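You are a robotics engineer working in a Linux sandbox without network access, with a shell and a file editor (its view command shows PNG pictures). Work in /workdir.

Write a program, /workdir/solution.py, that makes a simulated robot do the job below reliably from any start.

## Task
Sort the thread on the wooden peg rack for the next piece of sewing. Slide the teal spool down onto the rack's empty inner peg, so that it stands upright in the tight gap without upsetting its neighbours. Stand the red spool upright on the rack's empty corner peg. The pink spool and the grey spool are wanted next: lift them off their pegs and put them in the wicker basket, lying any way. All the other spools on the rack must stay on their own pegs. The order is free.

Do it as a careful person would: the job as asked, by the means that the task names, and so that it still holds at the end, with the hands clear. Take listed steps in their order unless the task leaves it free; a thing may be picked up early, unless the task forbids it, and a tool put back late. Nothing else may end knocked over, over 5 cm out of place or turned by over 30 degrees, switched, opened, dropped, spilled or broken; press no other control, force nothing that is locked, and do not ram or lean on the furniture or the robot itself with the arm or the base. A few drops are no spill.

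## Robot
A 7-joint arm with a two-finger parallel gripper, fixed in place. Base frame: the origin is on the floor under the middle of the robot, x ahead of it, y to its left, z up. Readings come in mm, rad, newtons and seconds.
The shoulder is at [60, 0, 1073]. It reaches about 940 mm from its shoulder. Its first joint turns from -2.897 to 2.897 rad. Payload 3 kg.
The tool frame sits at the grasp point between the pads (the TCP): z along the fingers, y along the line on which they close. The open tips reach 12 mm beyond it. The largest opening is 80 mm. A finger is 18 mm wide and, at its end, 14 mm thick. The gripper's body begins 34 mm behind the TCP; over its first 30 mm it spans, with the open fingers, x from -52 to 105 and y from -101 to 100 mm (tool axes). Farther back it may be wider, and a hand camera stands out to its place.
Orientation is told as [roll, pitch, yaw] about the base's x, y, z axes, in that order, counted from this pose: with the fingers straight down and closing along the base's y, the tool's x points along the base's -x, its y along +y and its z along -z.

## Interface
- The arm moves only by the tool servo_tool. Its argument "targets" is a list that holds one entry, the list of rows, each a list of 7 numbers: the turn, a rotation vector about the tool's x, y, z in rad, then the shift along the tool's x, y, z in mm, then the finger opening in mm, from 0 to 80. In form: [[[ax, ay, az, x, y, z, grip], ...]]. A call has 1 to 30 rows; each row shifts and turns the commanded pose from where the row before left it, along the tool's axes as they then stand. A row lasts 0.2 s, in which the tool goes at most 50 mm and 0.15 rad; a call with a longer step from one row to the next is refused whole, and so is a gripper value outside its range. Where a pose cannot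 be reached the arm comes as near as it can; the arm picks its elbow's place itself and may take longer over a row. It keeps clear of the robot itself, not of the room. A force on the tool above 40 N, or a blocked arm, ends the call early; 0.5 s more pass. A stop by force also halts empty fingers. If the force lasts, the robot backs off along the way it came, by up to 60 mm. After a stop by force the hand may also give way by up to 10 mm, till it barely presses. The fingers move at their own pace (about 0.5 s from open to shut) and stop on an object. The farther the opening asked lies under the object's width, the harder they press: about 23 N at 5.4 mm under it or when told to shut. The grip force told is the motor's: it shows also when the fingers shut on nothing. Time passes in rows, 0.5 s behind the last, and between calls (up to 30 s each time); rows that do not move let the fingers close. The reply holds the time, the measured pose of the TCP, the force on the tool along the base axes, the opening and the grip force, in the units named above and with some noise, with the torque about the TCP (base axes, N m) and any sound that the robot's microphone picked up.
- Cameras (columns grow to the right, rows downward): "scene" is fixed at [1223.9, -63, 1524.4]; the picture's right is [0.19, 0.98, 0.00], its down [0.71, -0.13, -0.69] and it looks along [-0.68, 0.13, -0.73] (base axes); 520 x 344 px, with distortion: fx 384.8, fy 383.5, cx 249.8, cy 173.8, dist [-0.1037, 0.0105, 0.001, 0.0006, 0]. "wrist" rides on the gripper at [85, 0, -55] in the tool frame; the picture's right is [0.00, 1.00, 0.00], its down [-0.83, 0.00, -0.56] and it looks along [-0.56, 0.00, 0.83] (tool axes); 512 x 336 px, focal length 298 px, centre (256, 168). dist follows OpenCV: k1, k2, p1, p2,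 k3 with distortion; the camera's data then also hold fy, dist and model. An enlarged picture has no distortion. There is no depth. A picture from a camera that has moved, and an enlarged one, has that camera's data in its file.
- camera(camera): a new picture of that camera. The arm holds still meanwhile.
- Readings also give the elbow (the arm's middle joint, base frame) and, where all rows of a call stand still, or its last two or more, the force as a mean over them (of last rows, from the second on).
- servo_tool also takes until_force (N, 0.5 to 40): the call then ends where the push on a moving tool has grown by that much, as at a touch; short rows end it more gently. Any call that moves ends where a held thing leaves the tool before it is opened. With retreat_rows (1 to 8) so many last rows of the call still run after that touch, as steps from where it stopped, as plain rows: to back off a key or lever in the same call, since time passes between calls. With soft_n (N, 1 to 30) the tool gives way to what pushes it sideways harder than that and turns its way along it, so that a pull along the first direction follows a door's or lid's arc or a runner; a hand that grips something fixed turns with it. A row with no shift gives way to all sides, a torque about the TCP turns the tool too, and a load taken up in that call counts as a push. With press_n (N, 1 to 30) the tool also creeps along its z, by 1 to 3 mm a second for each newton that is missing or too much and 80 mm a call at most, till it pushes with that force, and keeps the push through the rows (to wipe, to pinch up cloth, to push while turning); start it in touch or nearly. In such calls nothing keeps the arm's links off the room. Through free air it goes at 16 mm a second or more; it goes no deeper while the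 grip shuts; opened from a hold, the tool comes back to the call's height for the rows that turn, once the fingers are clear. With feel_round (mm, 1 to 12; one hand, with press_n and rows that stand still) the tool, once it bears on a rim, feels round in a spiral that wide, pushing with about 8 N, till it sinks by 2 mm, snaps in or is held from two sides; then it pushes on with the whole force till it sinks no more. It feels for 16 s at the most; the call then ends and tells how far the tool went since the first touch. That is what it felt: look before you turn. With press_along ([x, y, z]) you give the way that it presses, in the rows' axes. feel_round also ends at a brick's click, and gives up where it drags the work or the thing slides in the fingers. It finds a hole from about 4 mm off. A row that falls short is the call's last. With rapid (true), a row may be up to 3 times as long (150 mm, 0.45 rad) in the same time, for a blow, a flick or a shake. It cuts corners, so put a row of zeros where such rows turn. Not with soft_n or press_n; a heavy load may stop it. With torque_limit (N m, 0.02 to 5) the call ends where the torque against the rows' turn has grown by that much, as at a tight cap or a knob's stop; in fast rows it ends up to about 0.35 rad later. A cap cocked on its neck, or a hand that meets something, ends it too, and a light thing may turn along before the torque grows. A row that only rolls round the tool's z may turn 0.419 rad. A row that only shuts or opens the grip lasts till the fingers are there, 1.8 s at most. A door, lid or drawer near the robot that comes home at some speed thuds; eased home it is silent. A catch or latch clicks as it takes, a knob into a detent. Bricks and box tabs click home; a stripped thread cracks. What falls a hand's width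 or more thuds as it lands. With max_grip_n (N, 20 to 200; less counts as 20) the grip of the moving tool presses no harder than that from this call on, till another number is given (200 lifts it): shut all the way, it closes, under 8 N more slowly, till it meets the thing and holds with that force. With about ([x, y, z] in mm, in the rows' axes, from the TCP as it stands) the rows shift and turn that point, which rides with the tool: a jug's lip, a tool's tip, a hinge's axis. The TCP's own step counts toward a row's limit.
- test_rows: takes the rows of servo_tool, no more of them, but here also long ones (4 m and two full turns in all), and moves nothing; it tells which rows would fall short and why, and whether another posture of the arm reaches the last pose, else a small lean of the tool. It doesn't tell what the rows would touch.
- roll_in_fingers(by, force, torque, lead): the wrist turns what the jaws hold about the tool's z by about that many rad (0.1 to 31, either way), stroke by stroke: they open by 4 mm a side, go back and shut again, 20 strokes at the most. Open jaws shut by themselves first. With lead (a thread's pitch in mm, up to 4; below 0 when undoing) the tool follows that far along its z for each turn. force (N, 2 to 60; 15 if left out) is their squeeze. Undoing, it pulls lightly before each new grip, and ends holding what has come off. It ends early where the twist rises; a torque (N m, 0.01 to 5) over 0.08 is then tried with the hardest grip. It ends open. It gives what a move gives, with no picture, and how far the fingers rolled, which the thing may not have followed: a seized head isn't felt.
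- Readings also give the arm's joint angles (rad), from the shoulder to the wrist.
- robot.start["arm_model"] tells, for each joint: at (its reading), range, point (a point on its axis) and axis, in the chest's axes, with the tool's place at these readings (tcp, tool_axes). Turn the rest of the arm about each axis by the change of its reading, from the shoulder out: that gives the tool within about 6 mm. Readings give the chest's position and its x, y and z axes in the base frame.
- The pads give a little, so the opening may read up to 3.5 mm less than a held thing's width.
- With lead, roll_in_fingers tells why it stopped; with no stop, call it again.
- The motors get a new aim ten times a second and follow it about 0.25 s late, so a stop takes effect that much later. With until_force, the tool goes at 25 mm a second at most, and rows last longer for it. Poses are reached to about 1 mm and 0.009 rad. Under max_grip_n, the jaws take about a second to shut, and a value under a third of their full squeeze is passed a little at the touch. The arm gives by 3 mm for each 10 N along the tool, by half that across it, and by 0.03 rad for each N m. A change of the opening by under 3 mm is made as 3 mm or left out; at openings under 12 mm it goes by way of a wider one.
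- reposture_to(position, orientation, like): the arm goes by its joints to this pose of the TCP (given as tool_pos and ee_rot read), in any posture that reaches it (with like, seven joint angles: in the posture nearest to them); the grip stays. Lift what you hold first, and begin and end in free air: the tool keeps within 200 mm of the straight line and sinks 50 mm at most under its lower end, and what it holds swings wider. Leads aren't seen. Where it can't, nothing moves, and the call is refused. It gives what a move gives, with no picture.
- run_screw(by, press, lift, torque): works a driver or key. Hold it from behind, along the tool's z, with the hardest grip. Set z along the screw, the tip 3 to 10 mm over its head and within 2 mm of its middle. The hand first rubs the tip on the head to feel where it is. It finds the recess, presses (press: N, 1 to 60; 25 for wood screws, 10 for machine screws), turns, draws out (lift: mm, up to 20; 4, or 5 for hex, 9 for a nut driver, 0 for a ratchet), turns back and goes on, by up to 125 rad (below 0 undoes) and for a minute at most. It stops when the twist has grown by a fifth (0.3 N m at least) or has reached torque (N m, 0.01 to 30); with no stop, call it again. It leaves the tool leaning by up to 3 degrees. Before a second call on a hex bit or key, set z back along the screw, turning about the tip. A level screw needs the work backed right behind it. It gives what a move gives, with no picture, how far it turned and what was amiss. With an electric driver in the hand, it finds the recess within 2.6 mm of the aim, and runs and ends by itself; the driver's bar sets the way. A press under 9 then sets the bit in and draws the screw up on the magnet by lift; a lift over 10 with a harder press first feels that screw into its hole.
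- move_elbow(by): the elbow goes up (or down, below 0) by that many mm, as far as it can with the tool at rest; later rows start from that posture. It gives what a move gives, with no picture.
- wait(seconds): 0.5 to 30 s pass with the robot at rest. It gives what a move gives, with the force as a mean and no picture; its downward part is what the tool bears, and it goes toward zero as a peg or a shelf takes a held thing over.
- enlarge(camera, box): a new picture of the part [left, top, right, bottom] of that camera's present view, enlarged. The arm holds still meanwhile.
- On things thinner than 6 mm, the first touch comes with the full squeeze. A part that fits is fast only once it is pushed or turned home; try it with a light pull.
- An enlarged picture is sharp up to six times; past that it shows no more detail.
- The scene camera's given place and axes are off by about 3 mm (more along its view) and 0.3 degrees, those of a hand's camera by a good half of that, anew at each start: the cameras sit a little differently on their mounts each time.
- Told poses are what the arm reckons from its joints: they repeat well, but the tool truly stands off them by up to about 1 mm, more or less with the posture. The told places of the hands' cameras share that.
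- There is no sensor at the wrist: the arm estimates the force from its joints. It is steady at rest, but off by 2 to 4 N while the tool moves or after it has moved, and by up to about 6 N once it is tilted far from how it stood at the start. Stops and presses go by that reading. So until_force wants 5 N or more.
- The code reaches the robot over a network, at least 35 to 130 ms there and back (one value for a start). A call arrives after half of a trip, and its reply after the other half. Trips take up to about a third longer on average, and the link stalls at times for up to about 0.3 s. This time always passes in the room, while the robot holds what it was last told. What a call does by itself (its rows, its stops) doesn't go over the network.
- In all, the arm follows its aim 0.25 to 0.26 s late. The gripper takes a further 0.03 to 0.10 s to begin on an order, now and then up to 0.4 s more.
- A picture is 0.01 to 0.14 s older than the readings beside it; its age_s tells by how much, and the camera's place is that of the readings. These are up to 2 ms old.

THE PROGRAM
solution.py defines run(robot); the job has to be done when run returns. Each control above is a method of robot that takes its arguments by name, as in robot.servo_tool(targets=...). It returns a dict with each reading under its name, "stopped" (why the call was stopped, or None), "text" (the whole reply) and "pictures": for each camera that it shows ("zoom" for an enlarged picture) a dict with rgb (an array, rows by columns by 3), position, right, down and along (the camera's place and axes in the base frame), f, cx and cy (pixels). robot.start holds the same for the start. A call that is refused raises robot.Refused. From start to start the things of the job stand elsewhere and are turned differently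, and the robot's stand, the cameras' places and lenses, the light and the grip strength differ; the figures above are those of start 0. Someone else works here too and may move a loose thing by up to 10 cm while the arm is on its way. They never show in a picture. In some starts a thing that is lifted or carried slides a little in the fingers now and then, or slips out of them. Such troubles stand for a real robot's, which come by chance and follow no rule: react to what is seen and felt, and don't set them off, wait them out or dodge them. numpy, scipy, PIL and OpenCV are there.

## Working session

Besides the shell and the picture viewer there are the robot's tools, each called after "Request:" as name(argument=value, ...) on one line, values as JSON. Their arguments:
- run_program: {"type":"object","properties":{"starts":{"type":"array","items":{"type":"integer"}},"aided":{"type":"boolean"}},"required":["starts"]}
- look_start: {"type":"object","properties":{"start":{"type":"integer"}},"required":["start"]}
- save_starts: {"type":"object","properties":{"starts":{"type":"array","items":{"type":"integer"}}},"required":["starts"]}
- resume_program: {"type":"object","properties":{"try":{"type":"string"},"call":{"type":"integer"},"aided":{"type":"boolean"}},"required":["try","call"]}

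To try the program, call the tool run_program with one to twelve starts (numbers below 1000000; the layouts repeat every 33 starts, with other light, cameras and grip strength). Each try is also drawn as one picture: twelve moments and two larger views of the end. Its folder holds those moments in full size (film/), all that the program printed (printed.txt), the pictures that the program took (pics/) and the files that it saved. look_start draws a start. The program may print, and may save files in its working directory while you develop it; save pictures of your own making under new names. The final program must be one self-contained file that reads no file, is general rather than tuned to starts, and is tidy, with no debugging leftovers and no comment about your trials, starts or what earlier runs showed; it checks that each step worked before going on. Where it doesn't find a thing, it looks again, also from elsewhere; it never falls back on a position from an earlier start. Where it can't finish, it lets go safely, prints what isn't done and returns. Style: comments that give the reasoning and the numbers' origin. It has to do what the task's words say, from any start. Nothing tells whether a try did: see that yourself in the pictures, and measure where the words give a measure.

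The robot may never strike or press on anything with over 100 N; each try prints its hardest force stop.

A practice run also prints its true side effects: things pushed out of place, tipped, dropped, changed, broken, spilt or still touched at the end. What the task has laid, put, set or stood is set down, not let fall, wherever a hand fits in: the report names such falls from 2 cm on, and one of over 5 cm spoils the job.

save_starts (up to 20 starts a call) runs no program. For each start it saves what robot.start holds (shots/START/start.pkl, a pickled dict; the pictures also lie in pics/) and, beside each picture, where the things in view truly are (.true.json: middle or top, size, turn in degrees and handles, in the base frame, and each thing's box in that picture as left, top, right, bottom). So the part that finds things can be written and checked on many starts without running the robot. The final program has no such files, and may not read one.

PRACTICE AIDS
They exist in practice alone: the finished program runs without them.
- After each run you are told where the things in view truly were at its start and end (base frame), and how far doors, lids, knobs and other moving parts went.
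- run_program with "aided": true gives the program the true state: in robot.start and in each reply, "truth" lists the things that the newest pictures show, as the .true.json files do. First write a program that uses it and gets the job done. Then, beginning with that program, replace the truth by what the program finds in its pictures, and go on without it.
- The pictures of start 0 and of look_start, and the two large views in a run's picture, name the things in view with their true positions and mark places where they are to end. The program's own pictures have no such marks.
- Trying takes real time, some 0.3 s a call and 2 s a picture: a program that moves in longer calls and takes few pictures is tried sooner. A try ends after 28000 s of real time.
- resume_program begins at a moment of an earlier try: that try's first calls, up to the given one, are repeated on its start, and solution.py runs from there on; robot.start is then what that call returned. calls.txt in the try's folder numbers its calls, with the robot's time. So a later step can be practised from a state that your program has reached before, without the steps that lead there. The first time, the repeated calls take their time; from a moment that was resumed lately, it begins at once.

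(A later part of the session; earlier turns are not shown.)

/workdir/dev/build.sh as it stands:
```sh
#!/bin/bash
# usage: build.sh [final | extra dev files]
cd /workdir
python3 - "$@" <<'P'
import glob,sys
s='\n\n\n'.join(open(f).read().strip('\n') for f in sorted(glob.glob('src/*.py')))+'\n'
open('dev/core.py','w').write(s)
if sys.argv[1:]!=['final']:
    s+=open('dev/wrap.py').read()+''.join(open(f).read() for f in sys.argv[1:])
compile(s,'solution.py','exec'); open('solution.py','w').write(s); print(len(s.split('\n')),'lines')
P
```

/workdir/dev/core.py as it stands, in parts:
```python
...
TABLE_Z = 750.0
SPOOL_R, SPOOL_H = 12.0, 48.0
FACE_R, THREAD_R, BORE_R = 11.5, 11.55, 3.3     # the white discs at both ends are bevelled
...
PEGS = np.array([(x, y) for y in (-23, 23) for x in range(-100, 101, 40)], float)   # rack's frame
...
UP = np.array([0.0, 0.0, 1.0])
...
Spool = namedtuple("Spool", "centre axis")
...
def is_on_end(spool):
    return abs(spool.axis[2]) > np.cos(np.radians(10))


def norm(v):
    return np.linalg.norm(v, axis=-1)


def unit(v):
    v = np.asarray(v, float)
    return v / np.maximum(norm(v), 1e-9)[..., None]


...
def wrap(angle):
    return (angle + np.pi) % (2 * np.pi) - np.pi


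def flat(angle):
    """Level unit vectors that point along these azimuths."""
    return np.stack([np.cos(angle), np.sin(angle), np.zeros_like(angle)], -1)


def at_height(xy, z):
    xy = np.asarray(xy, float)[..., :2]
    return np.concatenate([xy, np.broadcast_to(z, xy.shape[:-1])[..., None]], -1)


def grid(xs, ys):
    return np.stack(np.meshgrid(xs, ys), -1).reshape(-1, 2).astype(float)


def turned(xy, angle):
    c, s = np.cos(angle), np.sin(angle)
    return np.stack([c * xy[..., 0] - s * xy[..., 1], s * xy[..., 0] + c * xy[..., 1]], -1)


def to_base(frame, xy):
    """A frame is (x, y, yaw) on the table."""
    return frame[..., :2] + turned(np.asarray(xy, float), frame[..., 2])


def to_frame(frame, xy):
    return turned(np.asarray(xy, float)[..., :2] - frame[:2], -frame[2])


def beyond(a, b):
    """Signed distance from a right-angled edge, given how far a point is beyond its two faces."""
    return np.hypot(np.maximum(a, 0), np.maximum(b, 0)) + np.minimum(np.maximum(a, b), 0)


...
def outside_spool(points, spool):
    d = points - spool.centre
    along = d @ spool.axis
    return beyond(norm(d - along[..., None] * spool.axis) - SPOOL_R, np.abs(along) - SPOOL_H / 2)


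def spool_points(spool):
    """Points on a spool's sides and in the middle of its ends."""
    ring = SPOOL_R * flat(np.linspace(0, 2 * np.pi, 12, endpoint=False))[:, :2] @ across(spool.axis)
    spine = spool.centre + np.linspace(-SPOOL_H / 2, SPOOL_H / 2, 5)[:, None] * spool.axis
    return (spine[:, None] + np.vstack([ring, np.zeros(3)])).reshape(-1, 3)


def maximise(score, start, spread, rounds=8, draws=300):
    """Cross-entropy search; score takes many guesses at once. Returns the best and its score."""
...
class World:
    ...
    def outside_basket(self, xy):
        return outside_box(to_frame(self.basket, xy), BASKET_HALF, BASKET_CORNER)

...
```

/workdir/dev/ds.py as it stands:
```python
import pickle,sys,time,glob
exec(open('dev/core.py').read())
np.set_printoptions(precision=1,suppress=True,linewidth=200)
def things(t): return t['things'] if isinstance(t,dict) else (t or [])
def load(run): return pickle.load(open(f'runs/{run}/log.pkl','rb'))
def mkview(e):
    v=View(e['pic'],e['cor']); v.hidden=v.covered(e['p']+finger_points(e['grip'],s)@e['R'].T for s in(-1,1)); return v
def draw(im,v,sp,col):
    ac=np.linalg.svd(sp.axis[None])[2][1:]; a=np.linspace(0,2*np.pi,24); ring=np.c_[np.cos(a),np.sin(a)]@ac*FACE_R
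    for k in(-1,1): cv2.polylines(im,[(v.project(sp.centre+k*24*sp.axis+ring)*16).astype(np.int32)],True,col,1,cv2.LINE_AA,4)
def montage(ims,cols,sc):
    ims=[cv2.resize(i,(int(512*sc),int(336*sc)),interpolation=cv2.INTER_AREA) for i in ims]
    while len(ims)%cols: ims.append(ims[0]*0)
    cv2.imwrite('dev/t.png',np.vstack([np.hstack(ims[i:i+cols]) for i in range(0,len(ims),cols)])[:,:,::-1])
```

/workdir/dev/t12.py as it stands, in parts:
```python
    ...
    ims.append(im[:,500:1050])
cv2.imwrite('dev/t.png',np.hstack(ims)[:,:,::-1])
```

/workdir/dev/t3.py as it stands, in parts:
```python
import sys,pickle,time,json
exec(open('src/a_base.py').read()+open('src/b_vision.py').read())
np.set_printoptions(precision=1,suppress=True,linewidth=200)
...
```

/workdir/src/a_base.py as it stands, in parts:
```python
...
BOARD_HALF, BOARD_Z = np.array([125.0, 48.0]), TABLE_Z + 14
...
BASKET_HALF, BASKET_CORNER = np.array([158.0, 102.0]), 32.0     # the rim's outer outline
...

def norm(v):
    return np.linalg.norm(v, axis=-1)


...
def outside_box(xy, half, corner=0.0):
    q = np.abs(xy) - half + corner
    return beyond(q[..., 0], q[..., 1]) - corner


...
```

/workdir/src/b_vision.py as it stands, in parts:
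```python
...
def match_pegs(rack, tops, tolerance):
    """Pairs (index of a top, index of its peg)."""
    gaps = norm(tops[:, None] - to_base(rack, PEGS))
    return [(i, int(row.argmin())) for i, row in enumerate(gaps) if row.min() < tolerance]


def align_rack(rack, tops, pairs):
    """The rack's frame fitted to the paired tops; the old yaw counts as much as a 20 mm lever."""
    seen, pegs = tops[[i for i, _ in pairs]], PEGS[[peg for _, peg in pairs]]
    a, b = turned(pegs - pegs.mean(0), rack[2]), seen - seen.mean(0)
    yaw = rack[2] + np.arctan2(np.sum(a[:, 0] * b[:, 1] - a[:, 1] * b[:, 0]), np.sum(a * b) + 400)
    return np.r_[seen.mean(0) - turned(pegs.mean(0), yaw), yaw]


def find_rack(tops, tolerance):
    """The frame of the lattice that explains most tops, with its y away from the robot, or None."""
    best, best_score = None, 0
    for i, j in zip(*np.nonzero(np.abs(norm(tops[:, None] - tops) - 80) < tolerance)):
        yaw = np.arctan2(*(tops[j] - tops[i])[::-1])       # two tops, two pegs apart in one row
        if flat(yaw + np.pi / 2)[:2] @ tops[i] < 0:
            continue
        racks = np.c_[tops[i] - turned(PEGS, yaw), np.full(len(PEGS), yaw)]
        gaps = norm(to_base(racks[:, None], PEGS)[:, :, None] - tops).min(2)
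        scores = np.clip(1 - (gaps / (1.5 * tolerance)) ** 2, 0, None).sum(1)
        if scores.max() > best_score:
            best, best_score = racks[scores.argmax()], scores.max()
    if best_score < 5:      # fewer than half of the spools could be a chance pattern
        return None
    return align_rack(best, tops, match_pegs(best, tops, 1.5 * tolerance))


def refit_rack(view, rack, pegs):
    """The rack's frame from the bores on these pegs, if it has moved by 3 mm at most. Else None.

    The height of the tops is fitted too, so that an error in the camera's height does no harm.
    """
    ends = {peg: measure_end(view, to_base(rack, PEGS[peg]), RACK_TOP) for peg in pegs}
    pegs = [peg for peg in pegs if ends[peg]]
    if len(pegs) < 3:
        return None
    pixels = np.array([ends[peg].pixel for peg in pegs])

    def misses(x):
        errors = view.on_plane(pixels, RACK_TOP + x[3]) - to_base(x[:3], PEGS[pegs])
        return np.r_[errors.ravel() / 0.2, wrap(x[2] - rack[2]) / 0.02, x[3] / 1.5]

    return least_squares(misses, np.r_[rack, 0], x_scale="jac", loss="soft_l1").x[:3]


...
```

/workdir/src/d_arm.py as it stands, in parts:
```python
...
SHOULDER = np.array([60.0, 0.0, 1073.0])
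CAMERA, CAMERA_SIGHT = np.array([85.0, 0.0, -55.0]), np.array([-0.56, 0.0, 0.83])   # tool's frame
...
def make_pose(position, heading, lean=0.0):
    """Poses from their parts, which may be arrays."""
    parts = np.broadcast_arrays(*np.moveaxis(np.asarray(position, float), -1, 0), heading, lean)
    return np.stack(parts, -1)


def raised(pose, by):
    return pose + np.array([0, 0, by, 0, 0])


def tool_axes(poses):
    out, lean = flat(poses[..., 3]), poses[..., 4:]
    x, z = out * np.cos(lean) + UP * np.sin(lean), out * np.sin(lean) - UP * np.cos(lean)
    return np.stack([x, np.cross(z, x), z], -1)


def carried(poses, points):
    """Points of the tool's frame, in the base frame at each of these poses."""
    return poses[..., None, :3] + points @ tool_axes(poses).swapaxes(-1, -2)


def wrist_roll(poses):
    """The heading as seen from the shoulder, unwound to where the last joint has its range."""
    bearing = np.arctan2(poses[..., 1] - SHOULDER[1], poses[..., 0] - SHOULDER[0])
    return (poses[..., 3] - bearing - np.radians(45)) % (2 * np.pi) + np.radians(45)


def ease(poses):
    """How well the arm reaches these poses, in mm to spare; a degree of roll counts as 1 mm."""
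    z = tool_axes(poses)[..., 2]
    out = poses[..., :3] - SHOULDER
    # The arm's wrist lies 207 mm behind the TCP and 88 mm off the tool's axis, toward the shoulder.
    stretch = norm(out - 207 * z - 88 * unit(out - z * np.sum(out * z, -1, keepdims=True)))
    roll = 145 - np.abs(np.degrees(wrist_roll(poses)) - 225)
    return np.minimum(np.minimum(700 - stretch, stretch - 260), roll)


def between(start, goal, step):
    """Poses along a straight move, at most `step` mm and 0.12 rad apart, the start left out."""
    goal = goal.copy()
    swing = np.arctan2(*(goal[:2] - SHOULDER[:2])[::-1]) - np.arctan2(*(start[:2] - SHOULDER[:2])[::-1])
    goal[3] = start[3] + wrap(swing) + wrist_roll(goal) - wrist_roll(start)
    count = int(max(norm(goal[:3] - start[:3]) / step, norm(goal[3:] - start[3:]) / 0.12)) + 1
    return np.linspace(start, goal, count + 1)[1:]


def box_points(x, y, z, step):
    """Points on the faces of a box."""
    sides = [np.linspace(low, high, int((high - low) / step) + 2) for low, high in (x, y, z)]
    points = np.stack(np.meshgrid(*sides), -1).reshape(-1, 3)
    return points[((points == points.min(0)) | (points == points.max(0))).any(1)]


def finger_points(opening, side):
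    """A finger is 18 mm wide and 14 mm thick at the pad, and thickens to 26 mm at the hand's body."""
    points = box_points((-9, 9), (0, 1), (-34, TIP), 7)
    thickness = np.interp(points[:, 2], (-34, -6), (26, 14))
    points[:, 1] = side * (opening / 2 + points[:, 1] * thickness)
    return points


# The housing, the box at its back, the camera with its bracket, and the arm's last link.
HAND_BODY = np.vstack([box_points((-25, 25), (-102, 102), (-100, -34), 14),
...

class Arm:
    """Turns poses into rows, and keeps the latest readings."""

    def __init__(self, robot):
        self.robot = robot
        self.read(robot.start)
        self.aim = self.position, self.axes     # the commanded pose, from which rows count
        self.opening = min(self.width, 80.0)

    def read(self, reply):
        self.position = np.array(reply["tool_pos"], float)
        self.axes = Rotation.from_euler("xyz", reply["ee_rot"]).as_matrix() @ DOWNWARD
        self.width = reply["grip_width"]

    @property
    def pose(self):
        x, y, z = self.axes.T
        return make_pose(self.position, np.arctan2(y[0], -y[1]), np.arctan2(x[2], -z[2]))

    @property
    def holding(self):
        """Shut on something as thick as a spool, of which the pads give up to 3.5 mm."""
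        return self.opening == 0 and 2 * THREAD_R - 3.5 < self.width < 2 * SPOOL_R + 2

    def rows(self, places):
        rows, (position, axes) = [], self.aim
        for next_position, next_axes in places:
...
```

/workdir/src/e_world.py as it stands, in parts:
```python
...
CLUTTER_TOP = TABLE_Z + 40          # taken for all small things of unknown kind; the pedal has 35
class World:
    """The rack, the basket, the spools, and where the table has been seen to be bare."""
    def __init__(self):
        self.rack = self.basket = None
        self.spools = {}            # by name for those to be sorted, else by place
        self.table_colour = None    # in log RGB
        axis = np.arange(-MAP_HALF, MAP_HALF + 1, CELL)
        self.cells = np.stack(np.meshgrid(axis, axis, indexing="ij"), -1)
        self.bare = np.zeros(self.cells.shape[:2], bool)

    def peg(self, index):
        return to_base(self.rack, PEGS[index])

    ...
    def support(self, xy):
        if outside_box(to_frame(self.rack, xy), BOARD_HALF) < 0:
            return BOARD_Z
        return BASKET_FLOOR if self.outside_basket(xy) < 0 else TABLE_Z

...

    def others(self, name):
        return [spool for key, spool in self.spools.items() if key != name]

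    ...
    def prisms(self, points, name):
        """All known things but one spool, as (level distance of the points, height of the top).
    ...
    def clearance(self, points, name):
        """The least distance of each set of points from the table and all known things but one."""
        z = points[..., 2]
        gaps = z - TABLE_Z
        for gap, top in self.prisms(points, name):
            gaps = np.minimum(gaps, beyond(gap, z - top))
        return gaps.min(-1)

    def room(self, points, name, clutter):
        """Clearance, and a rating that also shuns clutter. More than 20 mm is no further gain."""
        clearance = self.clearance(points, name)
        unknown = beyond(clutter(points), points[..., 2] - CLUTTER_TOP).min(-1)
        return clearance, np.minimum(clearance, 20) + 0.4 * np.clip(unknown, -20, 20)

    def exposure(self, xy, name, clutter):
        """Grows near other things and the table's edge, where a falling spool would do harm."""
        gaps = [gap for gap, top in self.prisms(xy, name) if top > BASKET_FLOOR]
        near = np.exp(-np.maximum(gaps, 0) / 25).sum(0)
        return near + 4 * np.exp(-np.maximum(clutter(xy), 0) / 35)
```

```bash
cd /workdir; cp -r src dev/src_v1; python3 - <<'P'
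p='src/d_arm.py'; s=open(p).read()
i=s.index('def ease('); j=s.index('def between(')
s=s[:i]+'''def wrist_place(poses):
    """The arm's wrist lies 207 mm behind the TCP and 88 mm off the tool's axis, toward the shoulder."""
    z, out = tool_axes(poses)[..., 2], poses[..., :3] - SHOULDER
    return poses[..., :3] - 207 * z - 88 * unit(out - z * np.sum(out * z, -1, keepdims=True))


def ease(poses):
    """How well the arm reaches these poses, in mm to spare; a degree of roll counts as 1 mm."""
    stretch = norm(wrist_place(poses) - SHOULDER)
    roll = 145 - np.abs(np.degrees(wrist_roll(poses)) - 225)
    return np.minimum(np.minimum(700 - stretch, stretch - 260), roll)


'''+s[j:]
i=s.index('# The housing, the box'); j=s.index('class Arm:')
s=s[:i]+'''# The housing, the box at its back, the camera with its bracket, and the arm's last link with its knob.
HAND_BODY = np.vstack([box_points((-25, 25), (-102, 102), (-100, -34), 14),
                       box_points((-53, -25), (-18, 18), (-90, -36), 14),
                       box_points((73, 95), (-15, 15), (-70, -46), 14),
                       box_points((25, 109), (-15, 15), (-100, -67), 14),
                       box_points((-50, 50), (-50, 50), (-200, -100), 30),
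                       box_points((50, 95), (-30, 30), (-160, -100), 30)])
# The arm turns its wrist as it likes, so the wrist's housing is taken as the underside of a ball.
WRIST_BODY = 105 * unit(at_height(grid(range(-4, 5), range(-4, 5)), -2))


def arm_points(poses, opening):
    """Points on the fingers, the hand and the wrist, at each of these poses."""
    hand = np.vstack([HAND_BODY, finger_points(opening, -1), finger_points(opening, 1)])
    return np.concatenate([carried(poses, hand), wrist_place(poses)[..., None, :] + WRIST_BODY], -2)


'''+s[j:]
s=s.replace('''    @property
    def holding(self):
        """Shut on something as thick as a spool, of which the pads give up to 3.5 mm."""
        return self.opening == 0 and 2 * THREAD_R - 3.5 < self.width < 2 * SPOOL_R + 2
''','''    def grips(self, width):
        """Whether it is shut on something this wide. The pads give by up to 3.5 mm."""
        return self.opening == 0 and width - 4.5 < self.width < width + 2
''')
open(p,'w').write(s)

p='src/e_world.py'; s=open(p).read()
i=s.index('    def room('); j=s.index('    def exposure(')
s=s[:i]+s[j:]
s=s.replace('''    def others(self, name):''','''    def staying_pegs(self):
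        """The pegs of the spools that are not to be moved."""
        return [key for key in self.spools if isinstance(key, int)]

    def others(self, name):''')
s=s.replace("self.spools = {}            # by name for those to be sorted, else by place","self.spools = {}            # by name if to be sorted, else by peg or as (\"basket\", number)")
open(p,'w').write(s)

p='src/b_vision.py'; s=open(p).read()
i=s.index('def find_rack('); j=s.index('def refit_rack(')
s=s[:i]+'''def find_rack(tops, tolerance, pegs=slice(None)):
    """The frame of the lattice with most tops on these pegs, its y away from the robot. Or None."""
    best, best_score = None, 0
    for i, j in zip(*np.nonzero(np.abs(norm(tops[:, None] - tops) - 80) < tolerance)):
        yaw = np.arctan2(*(tops[j] - tops[i])[::-1])       # two tops, two pegs apart in one row
        if flat(yaw + np.pi / 2)[:2] @ tops[i] < 0:
            continue
        racks = np.c_[tops[i] - turned(PEGS, yaw), np.full(len(PEGS), yaw)]
        gaps = norm(to_base(racks[:, None], PEGS[pegs])[:, :, None] - tops).min(2)
        scores = np.clip(1 - (gaps / (1.5 * tolerance)) ** 2, 0, None).sum(1)
        if scores.max() > best_score:
            best, best_score = racks[scores.argmax()], scores.max()
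    if best_score < 5:      # fewer spools could be a chance pattern
        return None
    return align_rack(best, tops, match_pegs(best, tops, 1.5 * tolerance))


'''+s[j:]
open(p,'w').write(s)
P
cat > src/f_plan.py <<'P'
# ------------------------------------------------------------------------------------------------
# Planning. A held spool is told in the tool's frame.
# ------------------------------------------------------------------------------------------------
GRIP_DEPTH = 5.0        # the TCP under a spool's top: deeper, and the camera would lose that end
# By how much the fingers open wider than the spool. The middle figure leaves 4 mm to it and 4 mm
# to its neighbour in the rack's other row.
WIDE_GAP, TIGHT_GAP, LEAST_GAP = 26.0, 8.0, 4.0
LEAST_ROOM = 1.0        # about the error in the places of the hand and the things
HEADROOM = 20.0         # under a carried spool: the 17 mm that the pads overlap it, and a margin
HEADINGS = np.radians(np.arange(0, 360, 10))
# At leans beyond these the camera or the housing meets the table before a spool stands on it.
LEAN_RANGE = np.radians((-46, 61))


def in_hand(spool, position, axes):
    return Spool(np.einsum("...i,...ij", spool.centre - position, axes), spool.axis @ axes)


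def by_its_ends(held):
    return abs(held.axis[1]) > 0.7


def held_width(held):
    return SPOOL_H if by_its_ends(held) else 2 * SPOOL_R


def upright_lean(held):
    return np.arctan2(held.axis[..., 0], -held.axis[..., 2])


def pose_grid(places, headings, leans):
    return make_pose(np.reshape(places, (-1, 1, 1, 3)), np.c_[headings], leans).reshape(-1, 5)


def ranked(options, rating, most=10):
    order = np.argsort(-rating)[:most]
    return options[order[np.isfinite(rating[order])]]


def rate(world, name, poses, opening, now):
    """Rates poses by the room round the arm, up to 20 mm, and by its ease. Unfit ones get -inf."""
    points, reach = arm_points(poses, opening), ease(poses)
    room = world.clearance(points, name)
    off_clutter = beyond(world.clutter(name)(points), points[..., 2] - CLUTTER_TOP).min(-1)
    rating = (np.minimum(room, 20) - 5 * np.maximum(3 - room, 0) + 0.4 * np.clip(off_clutter, -20, 20)
              + 0.2 * np.minimum(reach, 20) - 0.5 * np.abs(wrist_roll(poses) - wrist_roll(now)))
    return np.where((room > LEAST_ROOM) & (reach > 0), rating, -np.inf)


def viewpoint(target, height, heading, lean=0.0):
    """The pose that has the target in the wrist picture's middle, with the camera so high above it."""
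    axes = tool_axes(make_pose(target, heading, lean))
    sight = axes @ CAMERA_SIGHT
    return make_pose(target + sight * height / sight[..., 2:] - axes @ CAMERA, heading, lean)


def plan_views(world, target, height, heading, lean):
    """Viewpoints that are free and in reach; first those that see the target, near the wanted one."""
    turn, rise, tip = np.array(list(itertools.product(HEADINGS, (0, 40, 100), (0, 0.25)))).T
    poses = viewpoint(target, (height + rise)[:, None], heading + turn, lean + tip)
    sights = unit(carried(poses, CAMERA[None]) - target) * np.c_[np.arange(35, 140, 8)]
    blocked = world.clearance(target + sights, None) < 6
    # The sewing machine towers behind the rack, so the hand keeps to the robot's side of it.
    free = (world.clearance(arm_points(poses, 80), None) > 25) & (to_frame(world.rack, poses)[:, 1] < 130)
    rating = -np.abs(wrap(turn)) - rise / 150 - tip - 2 * blocked
    return ranked(poses, np.where(free & (ease(poses) > 0), rating, -np.inf))


def top_grasps(world, spool):
    """Poses and merits for taking a standing spool from above."""
    top = spool.centre + UP * (SPOOL_H / 2 - GRIP_DEPTH)
    poses = pose_grid(top, world.rack[2] + HEADINGS, np.radians(np.arange(-18, 19, 6)))
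    return poses, -60 * np.abs(poses[:, 4])


def side_grasps(spool, to_stand):
    """Poses and merits for taking a spool across its axis, near either end or in the middle.

    If it is to stand, the best ones lean so that leaning the other way turns it by a right angle.
    """
    headings = np.arctan2(spool.axis[1], spool.axis[0]) + np.array([0, np.pi])
    poses = pose_grid(spool.centre + np.c_[[-16, 0, 16]] * spool.axis,
                      HEADINGS[::3] if is_on_end(spool) else headings, np.radians(np.arange(-45, 61, 5)))
    # The pads stop short of the axis, so that their tips clear what the spool lies on.
    back = unit(np.cross(spool.axis, np.cross(spool.axis, tool_axes(poses)[..., 2])))
    poses = np.vstack([poses + np.pad(short * back, ((0, 0), (0, 2))) for short in (6, 8)])
    held = in_hand(spool, poses[:, :3], tool_axes(poses))
    merit = -norm(np.cross(held.centre, held.axis))
    along = -np.sum(held.centre * held.axis, -1)
    if not to_stand:
        return poses, merit - 10 * np.abs(poses[:, 4] - 0.3) - 0.3 * np.abs(along)
    lean = upright_lean(held)
    if spool.axis[2] < -0.7:        # upside down, it has to be laid down first
        lean, along = lean - np.copysign(np.pi / 2, lean), -along
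    turns = (lean > LEAN_RANGE[0]) & (lean < LEAN_RANGE[1]) & (along > SPOOL_H / 4)
    return poses, merit + 40 * turns - 10 * np.maximum(np.abs(poses[:, 4]), turns * np.abs(lean))


def end_grasps(spool):
    """Poses and merits for taking a lying spool by its ends, as when it has rolled against something."""
    square = np.arctan2(spool.axis[1], spool.axis[0]) + np.pi / 2
    poses = pose_grid(spool.centre, square + np.array([0, np.pi]), np.radians(np.arange(-45, 61, 7.5)))
    offsets = np.array([(x, 0, -short) for x in (-5, 0, 5) for short in (5, 9)])
    poses = make_pose(carried(poses, offsets), poses[:, 3:4], poses[:, 4:]).reshape(-1, 5)
    return poses, -norm(poses[:, :3] - spool.centre) - 10 * np.abs(poses[:, 4]) - 10


def plan_grasps(world, name, to_stand, failed, now):
    """Rows of a pose and an opening for taking a spool, the best first, unlike those that failed."""
    spool = world.spools[name]
    if is_on_end(spool) and (spool.axis[2] > 0 or not to_stand):
        kinds = [(top_grasps(world, spool), 2 * SPOOL_R)]
    else:
        kinds = [(side_grasps(spool, to_stand), 2 * SPOOL_R)]
        if abs(spool.axis[2]) < 0.2:
            kinds.append((end_grasps(spool), SPOOL_H))
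    options, ratings = [], []
    for (poses, merit), width in kinds:
        for pose in failed:
            unlike = norm(wrap(poses[:, 3:] - pose[3:])) / 0.4 + norm(poses[:, :3] - pose[:3]) / 40
            merit = merit - 60 * np.exp(-unlike ** 2)
        for gap, bonus in ((WIDE_GAP, 6), (TIGHT_GAP, 0), (LEAST_GAP, -8)):
            options.append(np.c_[poses, np.full(len(poses), width + gap)])
            ratings.append(rate(world, name, poses, width + gap, now) + merit + bonus)
    return ranked(np.vstack(options), np.concatenate(ratings), 30)


def resting_leans(held):
    """The leans at which a held spool is upright, level or upside down."""
    if by_its_ends(held):
        return np.radians([0, 15, 30])
    leans = wrap(upright_lean(held) + np.arange(4) * np.pi / 2)
    return leans[np.abs(leans) < np.radians(70)]


def settings(world, name, held, spots, headings, leans, now):
    """Poses at which a held spool rests on these spots; the spool at each, and their ratings."""
    poses = pose_grid(at_height(spots, 0), headings, leans)
    centres, axes = tool_axes(poses) @ held.centre, tool_axes(poses) @ held.axis
    poses[:, :2] -= centres[:, :2]
    poses[:, 2] = world.support(spots[0]) - carried(poses, spool_points(held))[..., 2].min(1)
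    rating = rate(world, name, poses, held_width(held) + TIGHT_GAP, now)
    return poses, Spool(poses[:, :3] + centres, axes), rating


def plan_on_peg(world, name, held, peg, now):
    poses, _, rating = settings(world, name, held, [world.peg(peg)], world.rack[2] + HEADINGS,
                                upright_lean(held), now)
    # With the camera over the rack, the neighbours that show where the peg is are in view.
    return ranked(poses, rating - 0.03 * norm(carried(poses, CAMERA[None])[:, 0, :2] - world.rack[:2]))


def plan_in_basket(world, name, held, now):
    """Poses for putting a spool in the basket, well away from the spools that are in it."""
    spots = to_base(world.basket, grid(range(-48, 49, 12), range(-56, 57, 8)))
    headings = world.basket[2] + np.radians([-100, -90, -80, 80, 90, 100])     # it only fits lengthwise
    poses, spool, rating = settings(world, name, held, spots, headings, resting_leans(held), now)
    space = np.min([norm(spool.centre - other.centre) for other in world.others(name)], axis=0)
    fits = world.clearance(carried(raised(poses, 6), spool_points(held)), name) > 5
    return ranked(poses, np.where(fits, rating + 0.6 * np.minimum(space, 90), -np.inf))


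def plan_on_table(world, name, held, now):
    """Poses for putting a spool down on a bare stretch of table close by, upright if possible."""
    clutter = world.clutter(name)

    def merit(spots):
        far = np.maximum(norm(spots - SHOULDER[:2]) - 680, 0)      # where the next grasp would be hard
        return -30 * world.exposure(spots, name, clutter) - 0.04 * norm(spots - now[:2]) - 0.2 * far

    spots = world.cells[::3, ::3][world.bare[::3, ::3]]
    gaps = np.min([gap for gap, _ in world.prisms(spots, name)], axis=0)
    spots = ranked(spots, np.where(np.minimum(gaps, clutter(spots)) > 36, merit(spots), -np.inf), 30)
    if len(spots) == 0:
        return []
    poses, spool, rating = settings(world, name, held, spots, HEADINGS[::2], resting_leans(held), now)
    # A spool laid down with its top toward the robot is the easiest to stand up afterwards.
    inward = -np.sum(spool.axis[:, :2] * unit(poses[:, :2] - SHOULDER[:2]), -1)
    return ranked(poses, rating + merit(spool.centre[:, :2]) + 60 * spool.axis[:, 2] + 15 * inward, 30)


def plan_carry(world, name, held, start, goal):
    """Poses that take a held spool round other things where that is short, and else over them."""
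    clutter = world.clutter(name)
    straight = np.linspace(start, between(start, goal, 50)[-1], 4)

    def lines(bends, count):
        corners = straight + np.pad(bends.reshape(-1, 2, 2), ((0, 0), (1, 1), (0, 3)))
        legs = np.linspace(corners[:, :-1], corners[:, 1:], count, endpoint=False, axis=2)
        return np.concatenate([legs.reshape(len(corners), -1, 5), corners[:, -1:]], 1)

    def score(bends):
        poses = lines(bends, 10)
        cost = 1 + 6 * world.exposure(poses, name, clutter) + np.maximum(-ease(poses), 0)
        return -np.sum((cost[:, 1:] + cost[:, :-1]) * norm(np.diff(poses[..., :2], axis=1)), 1)

    bends, _ = maximise(score, np.zeros(4), np.full(4, 60.0), draws=150)
    corners = lines(bends[None], 1)[0]
    poses = np.vstack([start] + [between(a, b, 8) for a, b in zip(corners, corners[1:])])
    points = np.hstack([arm_points(poses, held_width(held)), carried(poses, spool_points(held))])
    below = np.where(clutter(points) < 0, CLUTTER_TOP, TABLE_Z)
    for gap, top in world.prisms(points, name):
        below = np.where(gap < 12, np.maximum(below, top), below)
    needed = poses[:, 2] + (below + HEADROOM - points[..., 2]).max(1)
    # Slopes of 8 mm a step lead up to each height that is needed, and down from it.
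    steps = np.arange(len(poses))
    poses[:, 2] = (needed - 8 * np.maximum(np.abs(steps[:, None] - steps) - 1, 0)).max(1)
    poses[-1, 2] = max(poses[-1, 2], goal[2])
    return np.vstack([between(a, b, 15) for a, b in zip([start, *poses], poses)])
P
dev/build.sh; cat > dev/t17.py <<'P'
exec(open('dev/ds.py').read())
def world_of(run,i):
    e=load(run)[i]; w=World(); w.rack=e['rack']; w.basket=e['basket']; w.spools={k:Spool(*s) for k,s in e['spools'].items()}
    w.bare=cv2.imread(f'runs/{run}/bare.png',0)>0; return w
if __name__=='__main__':
  for run in ('012_start3','012_start0'):
    w=world_of(run,14); now=make_pose([500,300,900],3.0)
    for lean in range(-30,50,10):
        L=np.radians(lean); R=tool_axes(make_pose([0,0,0],0.0,L))
        for short in (6,8):
            held=in_hand(Spool(np.array([0,0,-short*1.]),np.array([1.,0,0])),np.zeros(3),R)
            t=time.time(); p=plan_in_basket(w,'pink',held,now)
            print(run,lean,short,len(p),len(p) and (to_frame(w.basket,p[0]),np.degrees(p[0,4]),w.clearance(arm_points(p[:1],32),'pink')),'%.1fs'%(time.time()-t))
    held=Spool(np.array([0,0,9.]),np.array([0,1.,0])); p=plan_in_basket(w,'pink',held,now); print('ends',len(p),len(p) and (to_frame(w.basket,p[0]),np.degrees(p[0,4]),w.clearance(arm_points(p[:1],56),'pink')))
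P
python3 dev/t17.py
```

```text
1641 lines
012_start3 -30 6 0 0 1.4s
012_start3 -30 8 0 0 1.4s
012_start3 -20 6 0 0 0.7s
012_start3 -20 8 0 0 0.7s
012_start3 -10 6 0 0 0.7s
012_start3 -10 8 0 0 0.7s
012_start3 0 6 0 0 0.7s
012_start3 0 8 0 0 0.7s
012_start3 10 6 0 0 0.8s
012_start3 10 8 3 (array([-12.,  48.]), np.float64(9.99999999999999), array([1.1])) 0.8s
012_start3 20 6 0 0 0.7s
012_start3 20 8 0 0 0.7s
012_start3 30 6 0 0 1.4s
012_start3 30 8 0 0 1.4s
012_start3 40 6 0 0 1.4s
012_start3 40 8 0 0 1.4s
ends 0 0
012_start0 -30 6 0 0 1.3s
012_start0 -30 8 0 0 1.4s
012_start0 -20 6 0 0 0.7s
012_start0 -20 8 0 0 0.7s
012_start0 -10 6 0 0 0.7s
012_start0 -10 8 0 0 0.7s
012_start0 0 6 0 0 0.7s
012_start0 0 8 0 0 0.7s
012_start0 10 6 0 0 0.7s
012_start0 10 8 3 (array([-12.,  48.]), np.float64(9.99999999999999), array([1.1])) 0.7s
012_start0 20 6 0 0 0.7s
012_start0 20 8 0 0 0.7s
012_start0 30 6 0 0 1.4s
012_start0 30 8 0 0 1.4s
012_start0 40 6 0 0 1.4s
012_start0 40 8 0 0 1.4s
ends 0 0
```

```bash
cd /workdir; python3 - <<'P'
p='src/f_plan.py'; s=open(p).read()
s=s.replace('def side_grasps(spool, to_stand):','def side_grasps(spool):')
s=s.replace("If it is to stand, the best ones lean so that leaning the other way turns it by a right angle.","The best ones lean, so that leaning the other way turns the spool by a right angle.")
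s=s.replace('''    merit = -norm(np.cross(held.centre, held.axis))
    along = -np.sum(held.centre * held.axis, -1)
    if not to_stand:
        return poses, merit - 10 * np.abs(poses[:, 4] - 0.3) - 0.3 * np.abs(along)
    lean = upright_lean(held)
''','''    lean, along = upright_lean(held), -np.sum(held.centre * held.axis, -1)
''')
s=s.replace('''    return poses, merit + 40 * turns - 10 * np.maximum(np.abs(poses[:, 4]), turns * np.abs(lean))''','''    extreme = np.maximum(np.abs(poses[:, 4]), turns * np.abs(lean))
    return poses, 40 * turns - 10 * extreme - norm(np.cross(held.centre, held.axis))''')
s=s.replace("def plan_grasps(world, name, to_stand, failed, now):","def plan_grasps(world, name, failed, now):")
s=s.replace("if is_on_end(spool) and (spool.axis[2] > 0 or not to_stand):","if is_upright(spool):")
s=s.replace("side_grasps(spool, to_stand)","side_grasps(spool)")
i=s.index('def resting_leans('); j=s.index('def settings(')
s=s[:i]+s[j:]
i=s.index('def plan_in_basket('); j=s.index('def plan_on_table(')
s=s[:i]+'''def plan_in_basket(world, name, held, now):
    """Poses for standing a spool in the basket, well away from the spools that are in it.

    The hand only fits in lengthwise, and not deep enough to lay a spool down.
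    """
    spots = to_base(world.basket, grid(range(-50, 51, 10), range(-56, 57, 8)))
    headings = world.basket[2] + np.radians([-100, -90, -80, 80, 90, 100])
    poses, spool, rating = settings(world, name, held, spots, headings, upright_lean(held), now)
    space = np.min([norm(spool.centre - other.centre) for other in world.others(name)], axis=0)
    return ranked(poses, np.where(space > 2 * SPOOL_R + 8, rating + 0.6 * np.minimum(space, 90), -np.inf))


'''+s[j:]
s=s.replace('''    poses, spool, rating = settings(world, name, held, spots, HEADINGS[::2], resting_leans(held), now)
''','''    leans = wrap(upright_lean(held) + np.arange(4) * np.pi / 2)     # upright, level or upside down
    leans = 0.0 if by_its_ends(held) else leans[np.abs(leans) < np.radians(70)]
    poses, spool, rating = settings(world, name, held, spots, HEADINGS[::2], leans, now)
''')
open(p,'w').write(s)
p='src/a_base.py'; s=open(p).read()
s=s.replace('''def norm(v):''','''def is_upright(spool):
    return is_on_end(spool) and spool.axis[2] > 0


def norm(v):''')
open(p,'w').write(s)
P
dev/build.sh; cat > dev/t18.py <<'P'
exec(open('dev/t17.py').read().split("if __name__")[0])
rng=np.random.default_rng(0)
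for run in sys.argv[1:]:
    w=world_of(run,14); now=make_pose([500,300,900],3.0); w.spools.pop('teal',None); w.spools.pop('red',None)
    im=np.full((520,1000,3),255,np.uint8); P=lambda xy:tuple(((to_frame(w.rack,xy)+[640,260])*[1,1]).astype(int).tolist())
    for o in w.spools.values(): cv2.circle(im,P(o.centre),12,(150,150,150),1)
    cv2.polylines(im,[np.array([P(to_base(w.rack,BOARD_HALF*k)) for k in([1,1],[1,-1],[-1,-1],[-1,1])])],True,0)
    cv2.polylines(im,[np.array([P(to_base(w.basket,BASKET_HALF*k)) for k in([1,1],[1,-1],[-1,-1],[-1,1])])],True,0)
    res=[]
    while len(res)<70:
        xy=to_base(w.rack,[rng.uniform(-600,170),rng.uniform(-190,110)]); a=rng.uniform(0,6.28)
        if rng.random()<0.4: a=(w.rack[2] if to_frame(w.rack,xy)[0]>-170 else w.basket[2])+rng.integers(4)*np.pi/2+rng.normal(0,0.05)
        sp=Spool(at_height(xy,761.5),flat(np.array(a))); pts=spool_points(sp)
        gap=min(outside_box(to_frame(w.rack,pts),BOARD_HALF).min(),w.outside_basket(pts).min()+9)
        if not 0<gap<(6 if rng.random()<0.7 else 30): continue
        w.spools['x']=sp; g=plan_grasps(w,'x',[],now)
        kind='none' if len(g)==0 else 'ends' if g[0,5]>50.5 else 'side'
        if kind!='none':
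            cl=w.clearance(arm_points(g[:1,:5],g[0,5]),'x')[0]
        res.append(kind)
        cv2.line(im,P(xy-24*sp.axis[:2]),P(xy+24*sp.axis[:2]),dict(none=(0,0,255),ends=(255,0,0),side=(0,170,0))[kind],2)
        if kind!='none': cv2.putText(im,'%.0f'%cl,P(xy),0,0.35,0)
    print(run,{k:res.count(k) for k in set(res)}); cv2.imwrite(f'dev/cov_{run}.png',im)
cv2.imwrite('dev/t.png',np.vstack([cv2.imread(f'dev/cov_{r}.png')[40:420] for r in sys.argv[1:]]))
P
time python3 dev/t18.py 012_start3 012_start0
```

```text
1638 lines
012_start3 {'side': 35, 'none': 20, 'ends': 15}
012_start0 {'side': 25, 'none': 23, 'ends': 22}
real	3m28.283s
user	3m19.954s
sys	0m8.454s
```

View /workdir/dev/t.png

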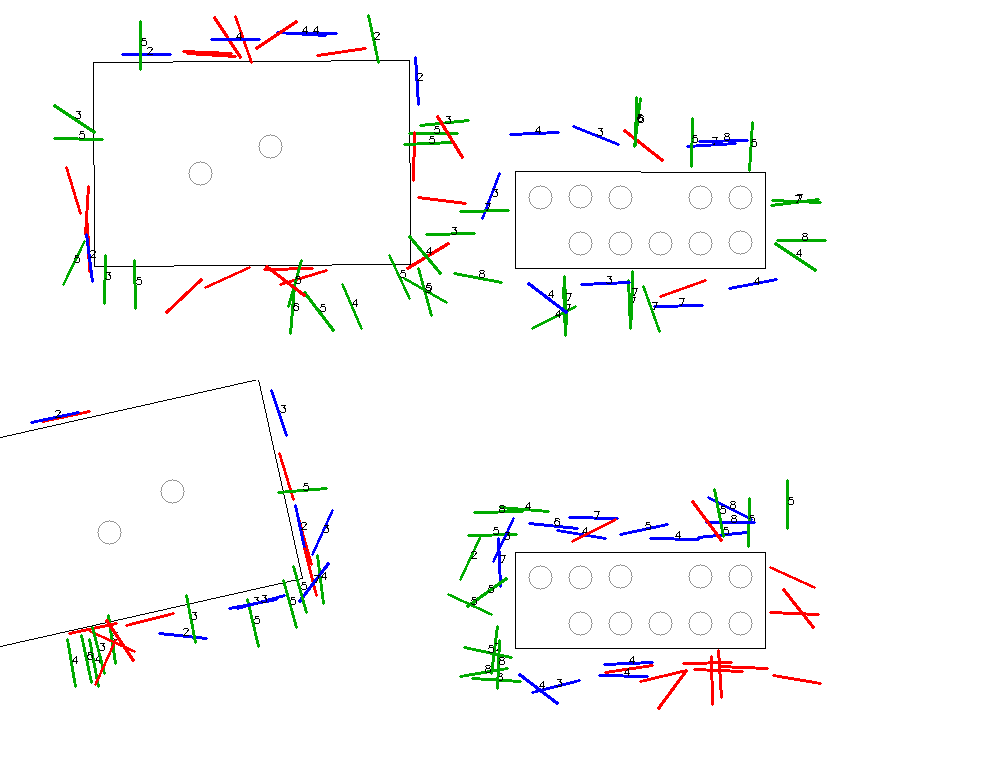

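```bash
cd /workdir; python3 - <<'P'
p='src/f_plan.py'; s=open(p).read()
s=s.replace('''    headings = np.arctan2(spool.axis[1], spool.axis[0]) + np.array([0, np.pi])
    poses = pose_grid(spool.centre + np.c_[[-16, 0, 16]] * spool.axis,
                      HEADINGS[::3] if is_on_end(spool) else headings, np.radians(np.arange(-45, 61, 5)))
''','''    # In a tight place the fingers may close askew, as they turn the spool square to themselves.
    headings = np.arctan2(spool.axis[1], spool.axis[0]) + np.radians(grid((0, 180), range(-30, 31, 15)).sum(1))
    poses = pose_grid(spool.centre + np.c_[[-16, 0, 16]] * spool.axis,
                      HEADINGS[::3] if is_on_end(spool) else headings, np.radians(np.arange(-45, 61, 7.5)))
''')
s=s.replace('''    return poses, 40 * turns - 10 * extreme - norm(np.cross(held.centre, held.axis))''','''    short = norm(np.cross(held.centre, held.axis))
    return poses, 40 * turns - 10 * extreme - short - 200 * np.abs(held.axis[:, 1])''')
s=s.replace('''            options.append(np.c_[poses, np.full(len(poses), width + gap)])
            ratings.append(rate(world, name, poses, width + gap, now) + merit + bonus)
''','''            fingers = carried(poses, np.vstack([finger_points(width + gap, side) for side in (-1, 1)]))
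            rating = rate(world, name, poses, width + gap, now) + merit + bonus
            ratings.append(np.where(outside_spool(fingers, spool).min(1) > LEAST_ROOM, rating, -np.inf))
            options.append(np.c_[poses, np.full(len(poses), width + gap)])
''')
open(p,'w').write(s)
P
dev/build.sh; sed -i 's/<70/<50/' dev/t18.py; time python3 dev/t18.py 012_start3 012_start0
```

```text
1642 lines
012_start3 {'side': 29, 'none': 11, 'ends': 10}
012_start0 {'side': 23, 'none': 12, 'ends': 15}
real	4m28.932s
user	4m20.393s
sys	0m8.663s
```

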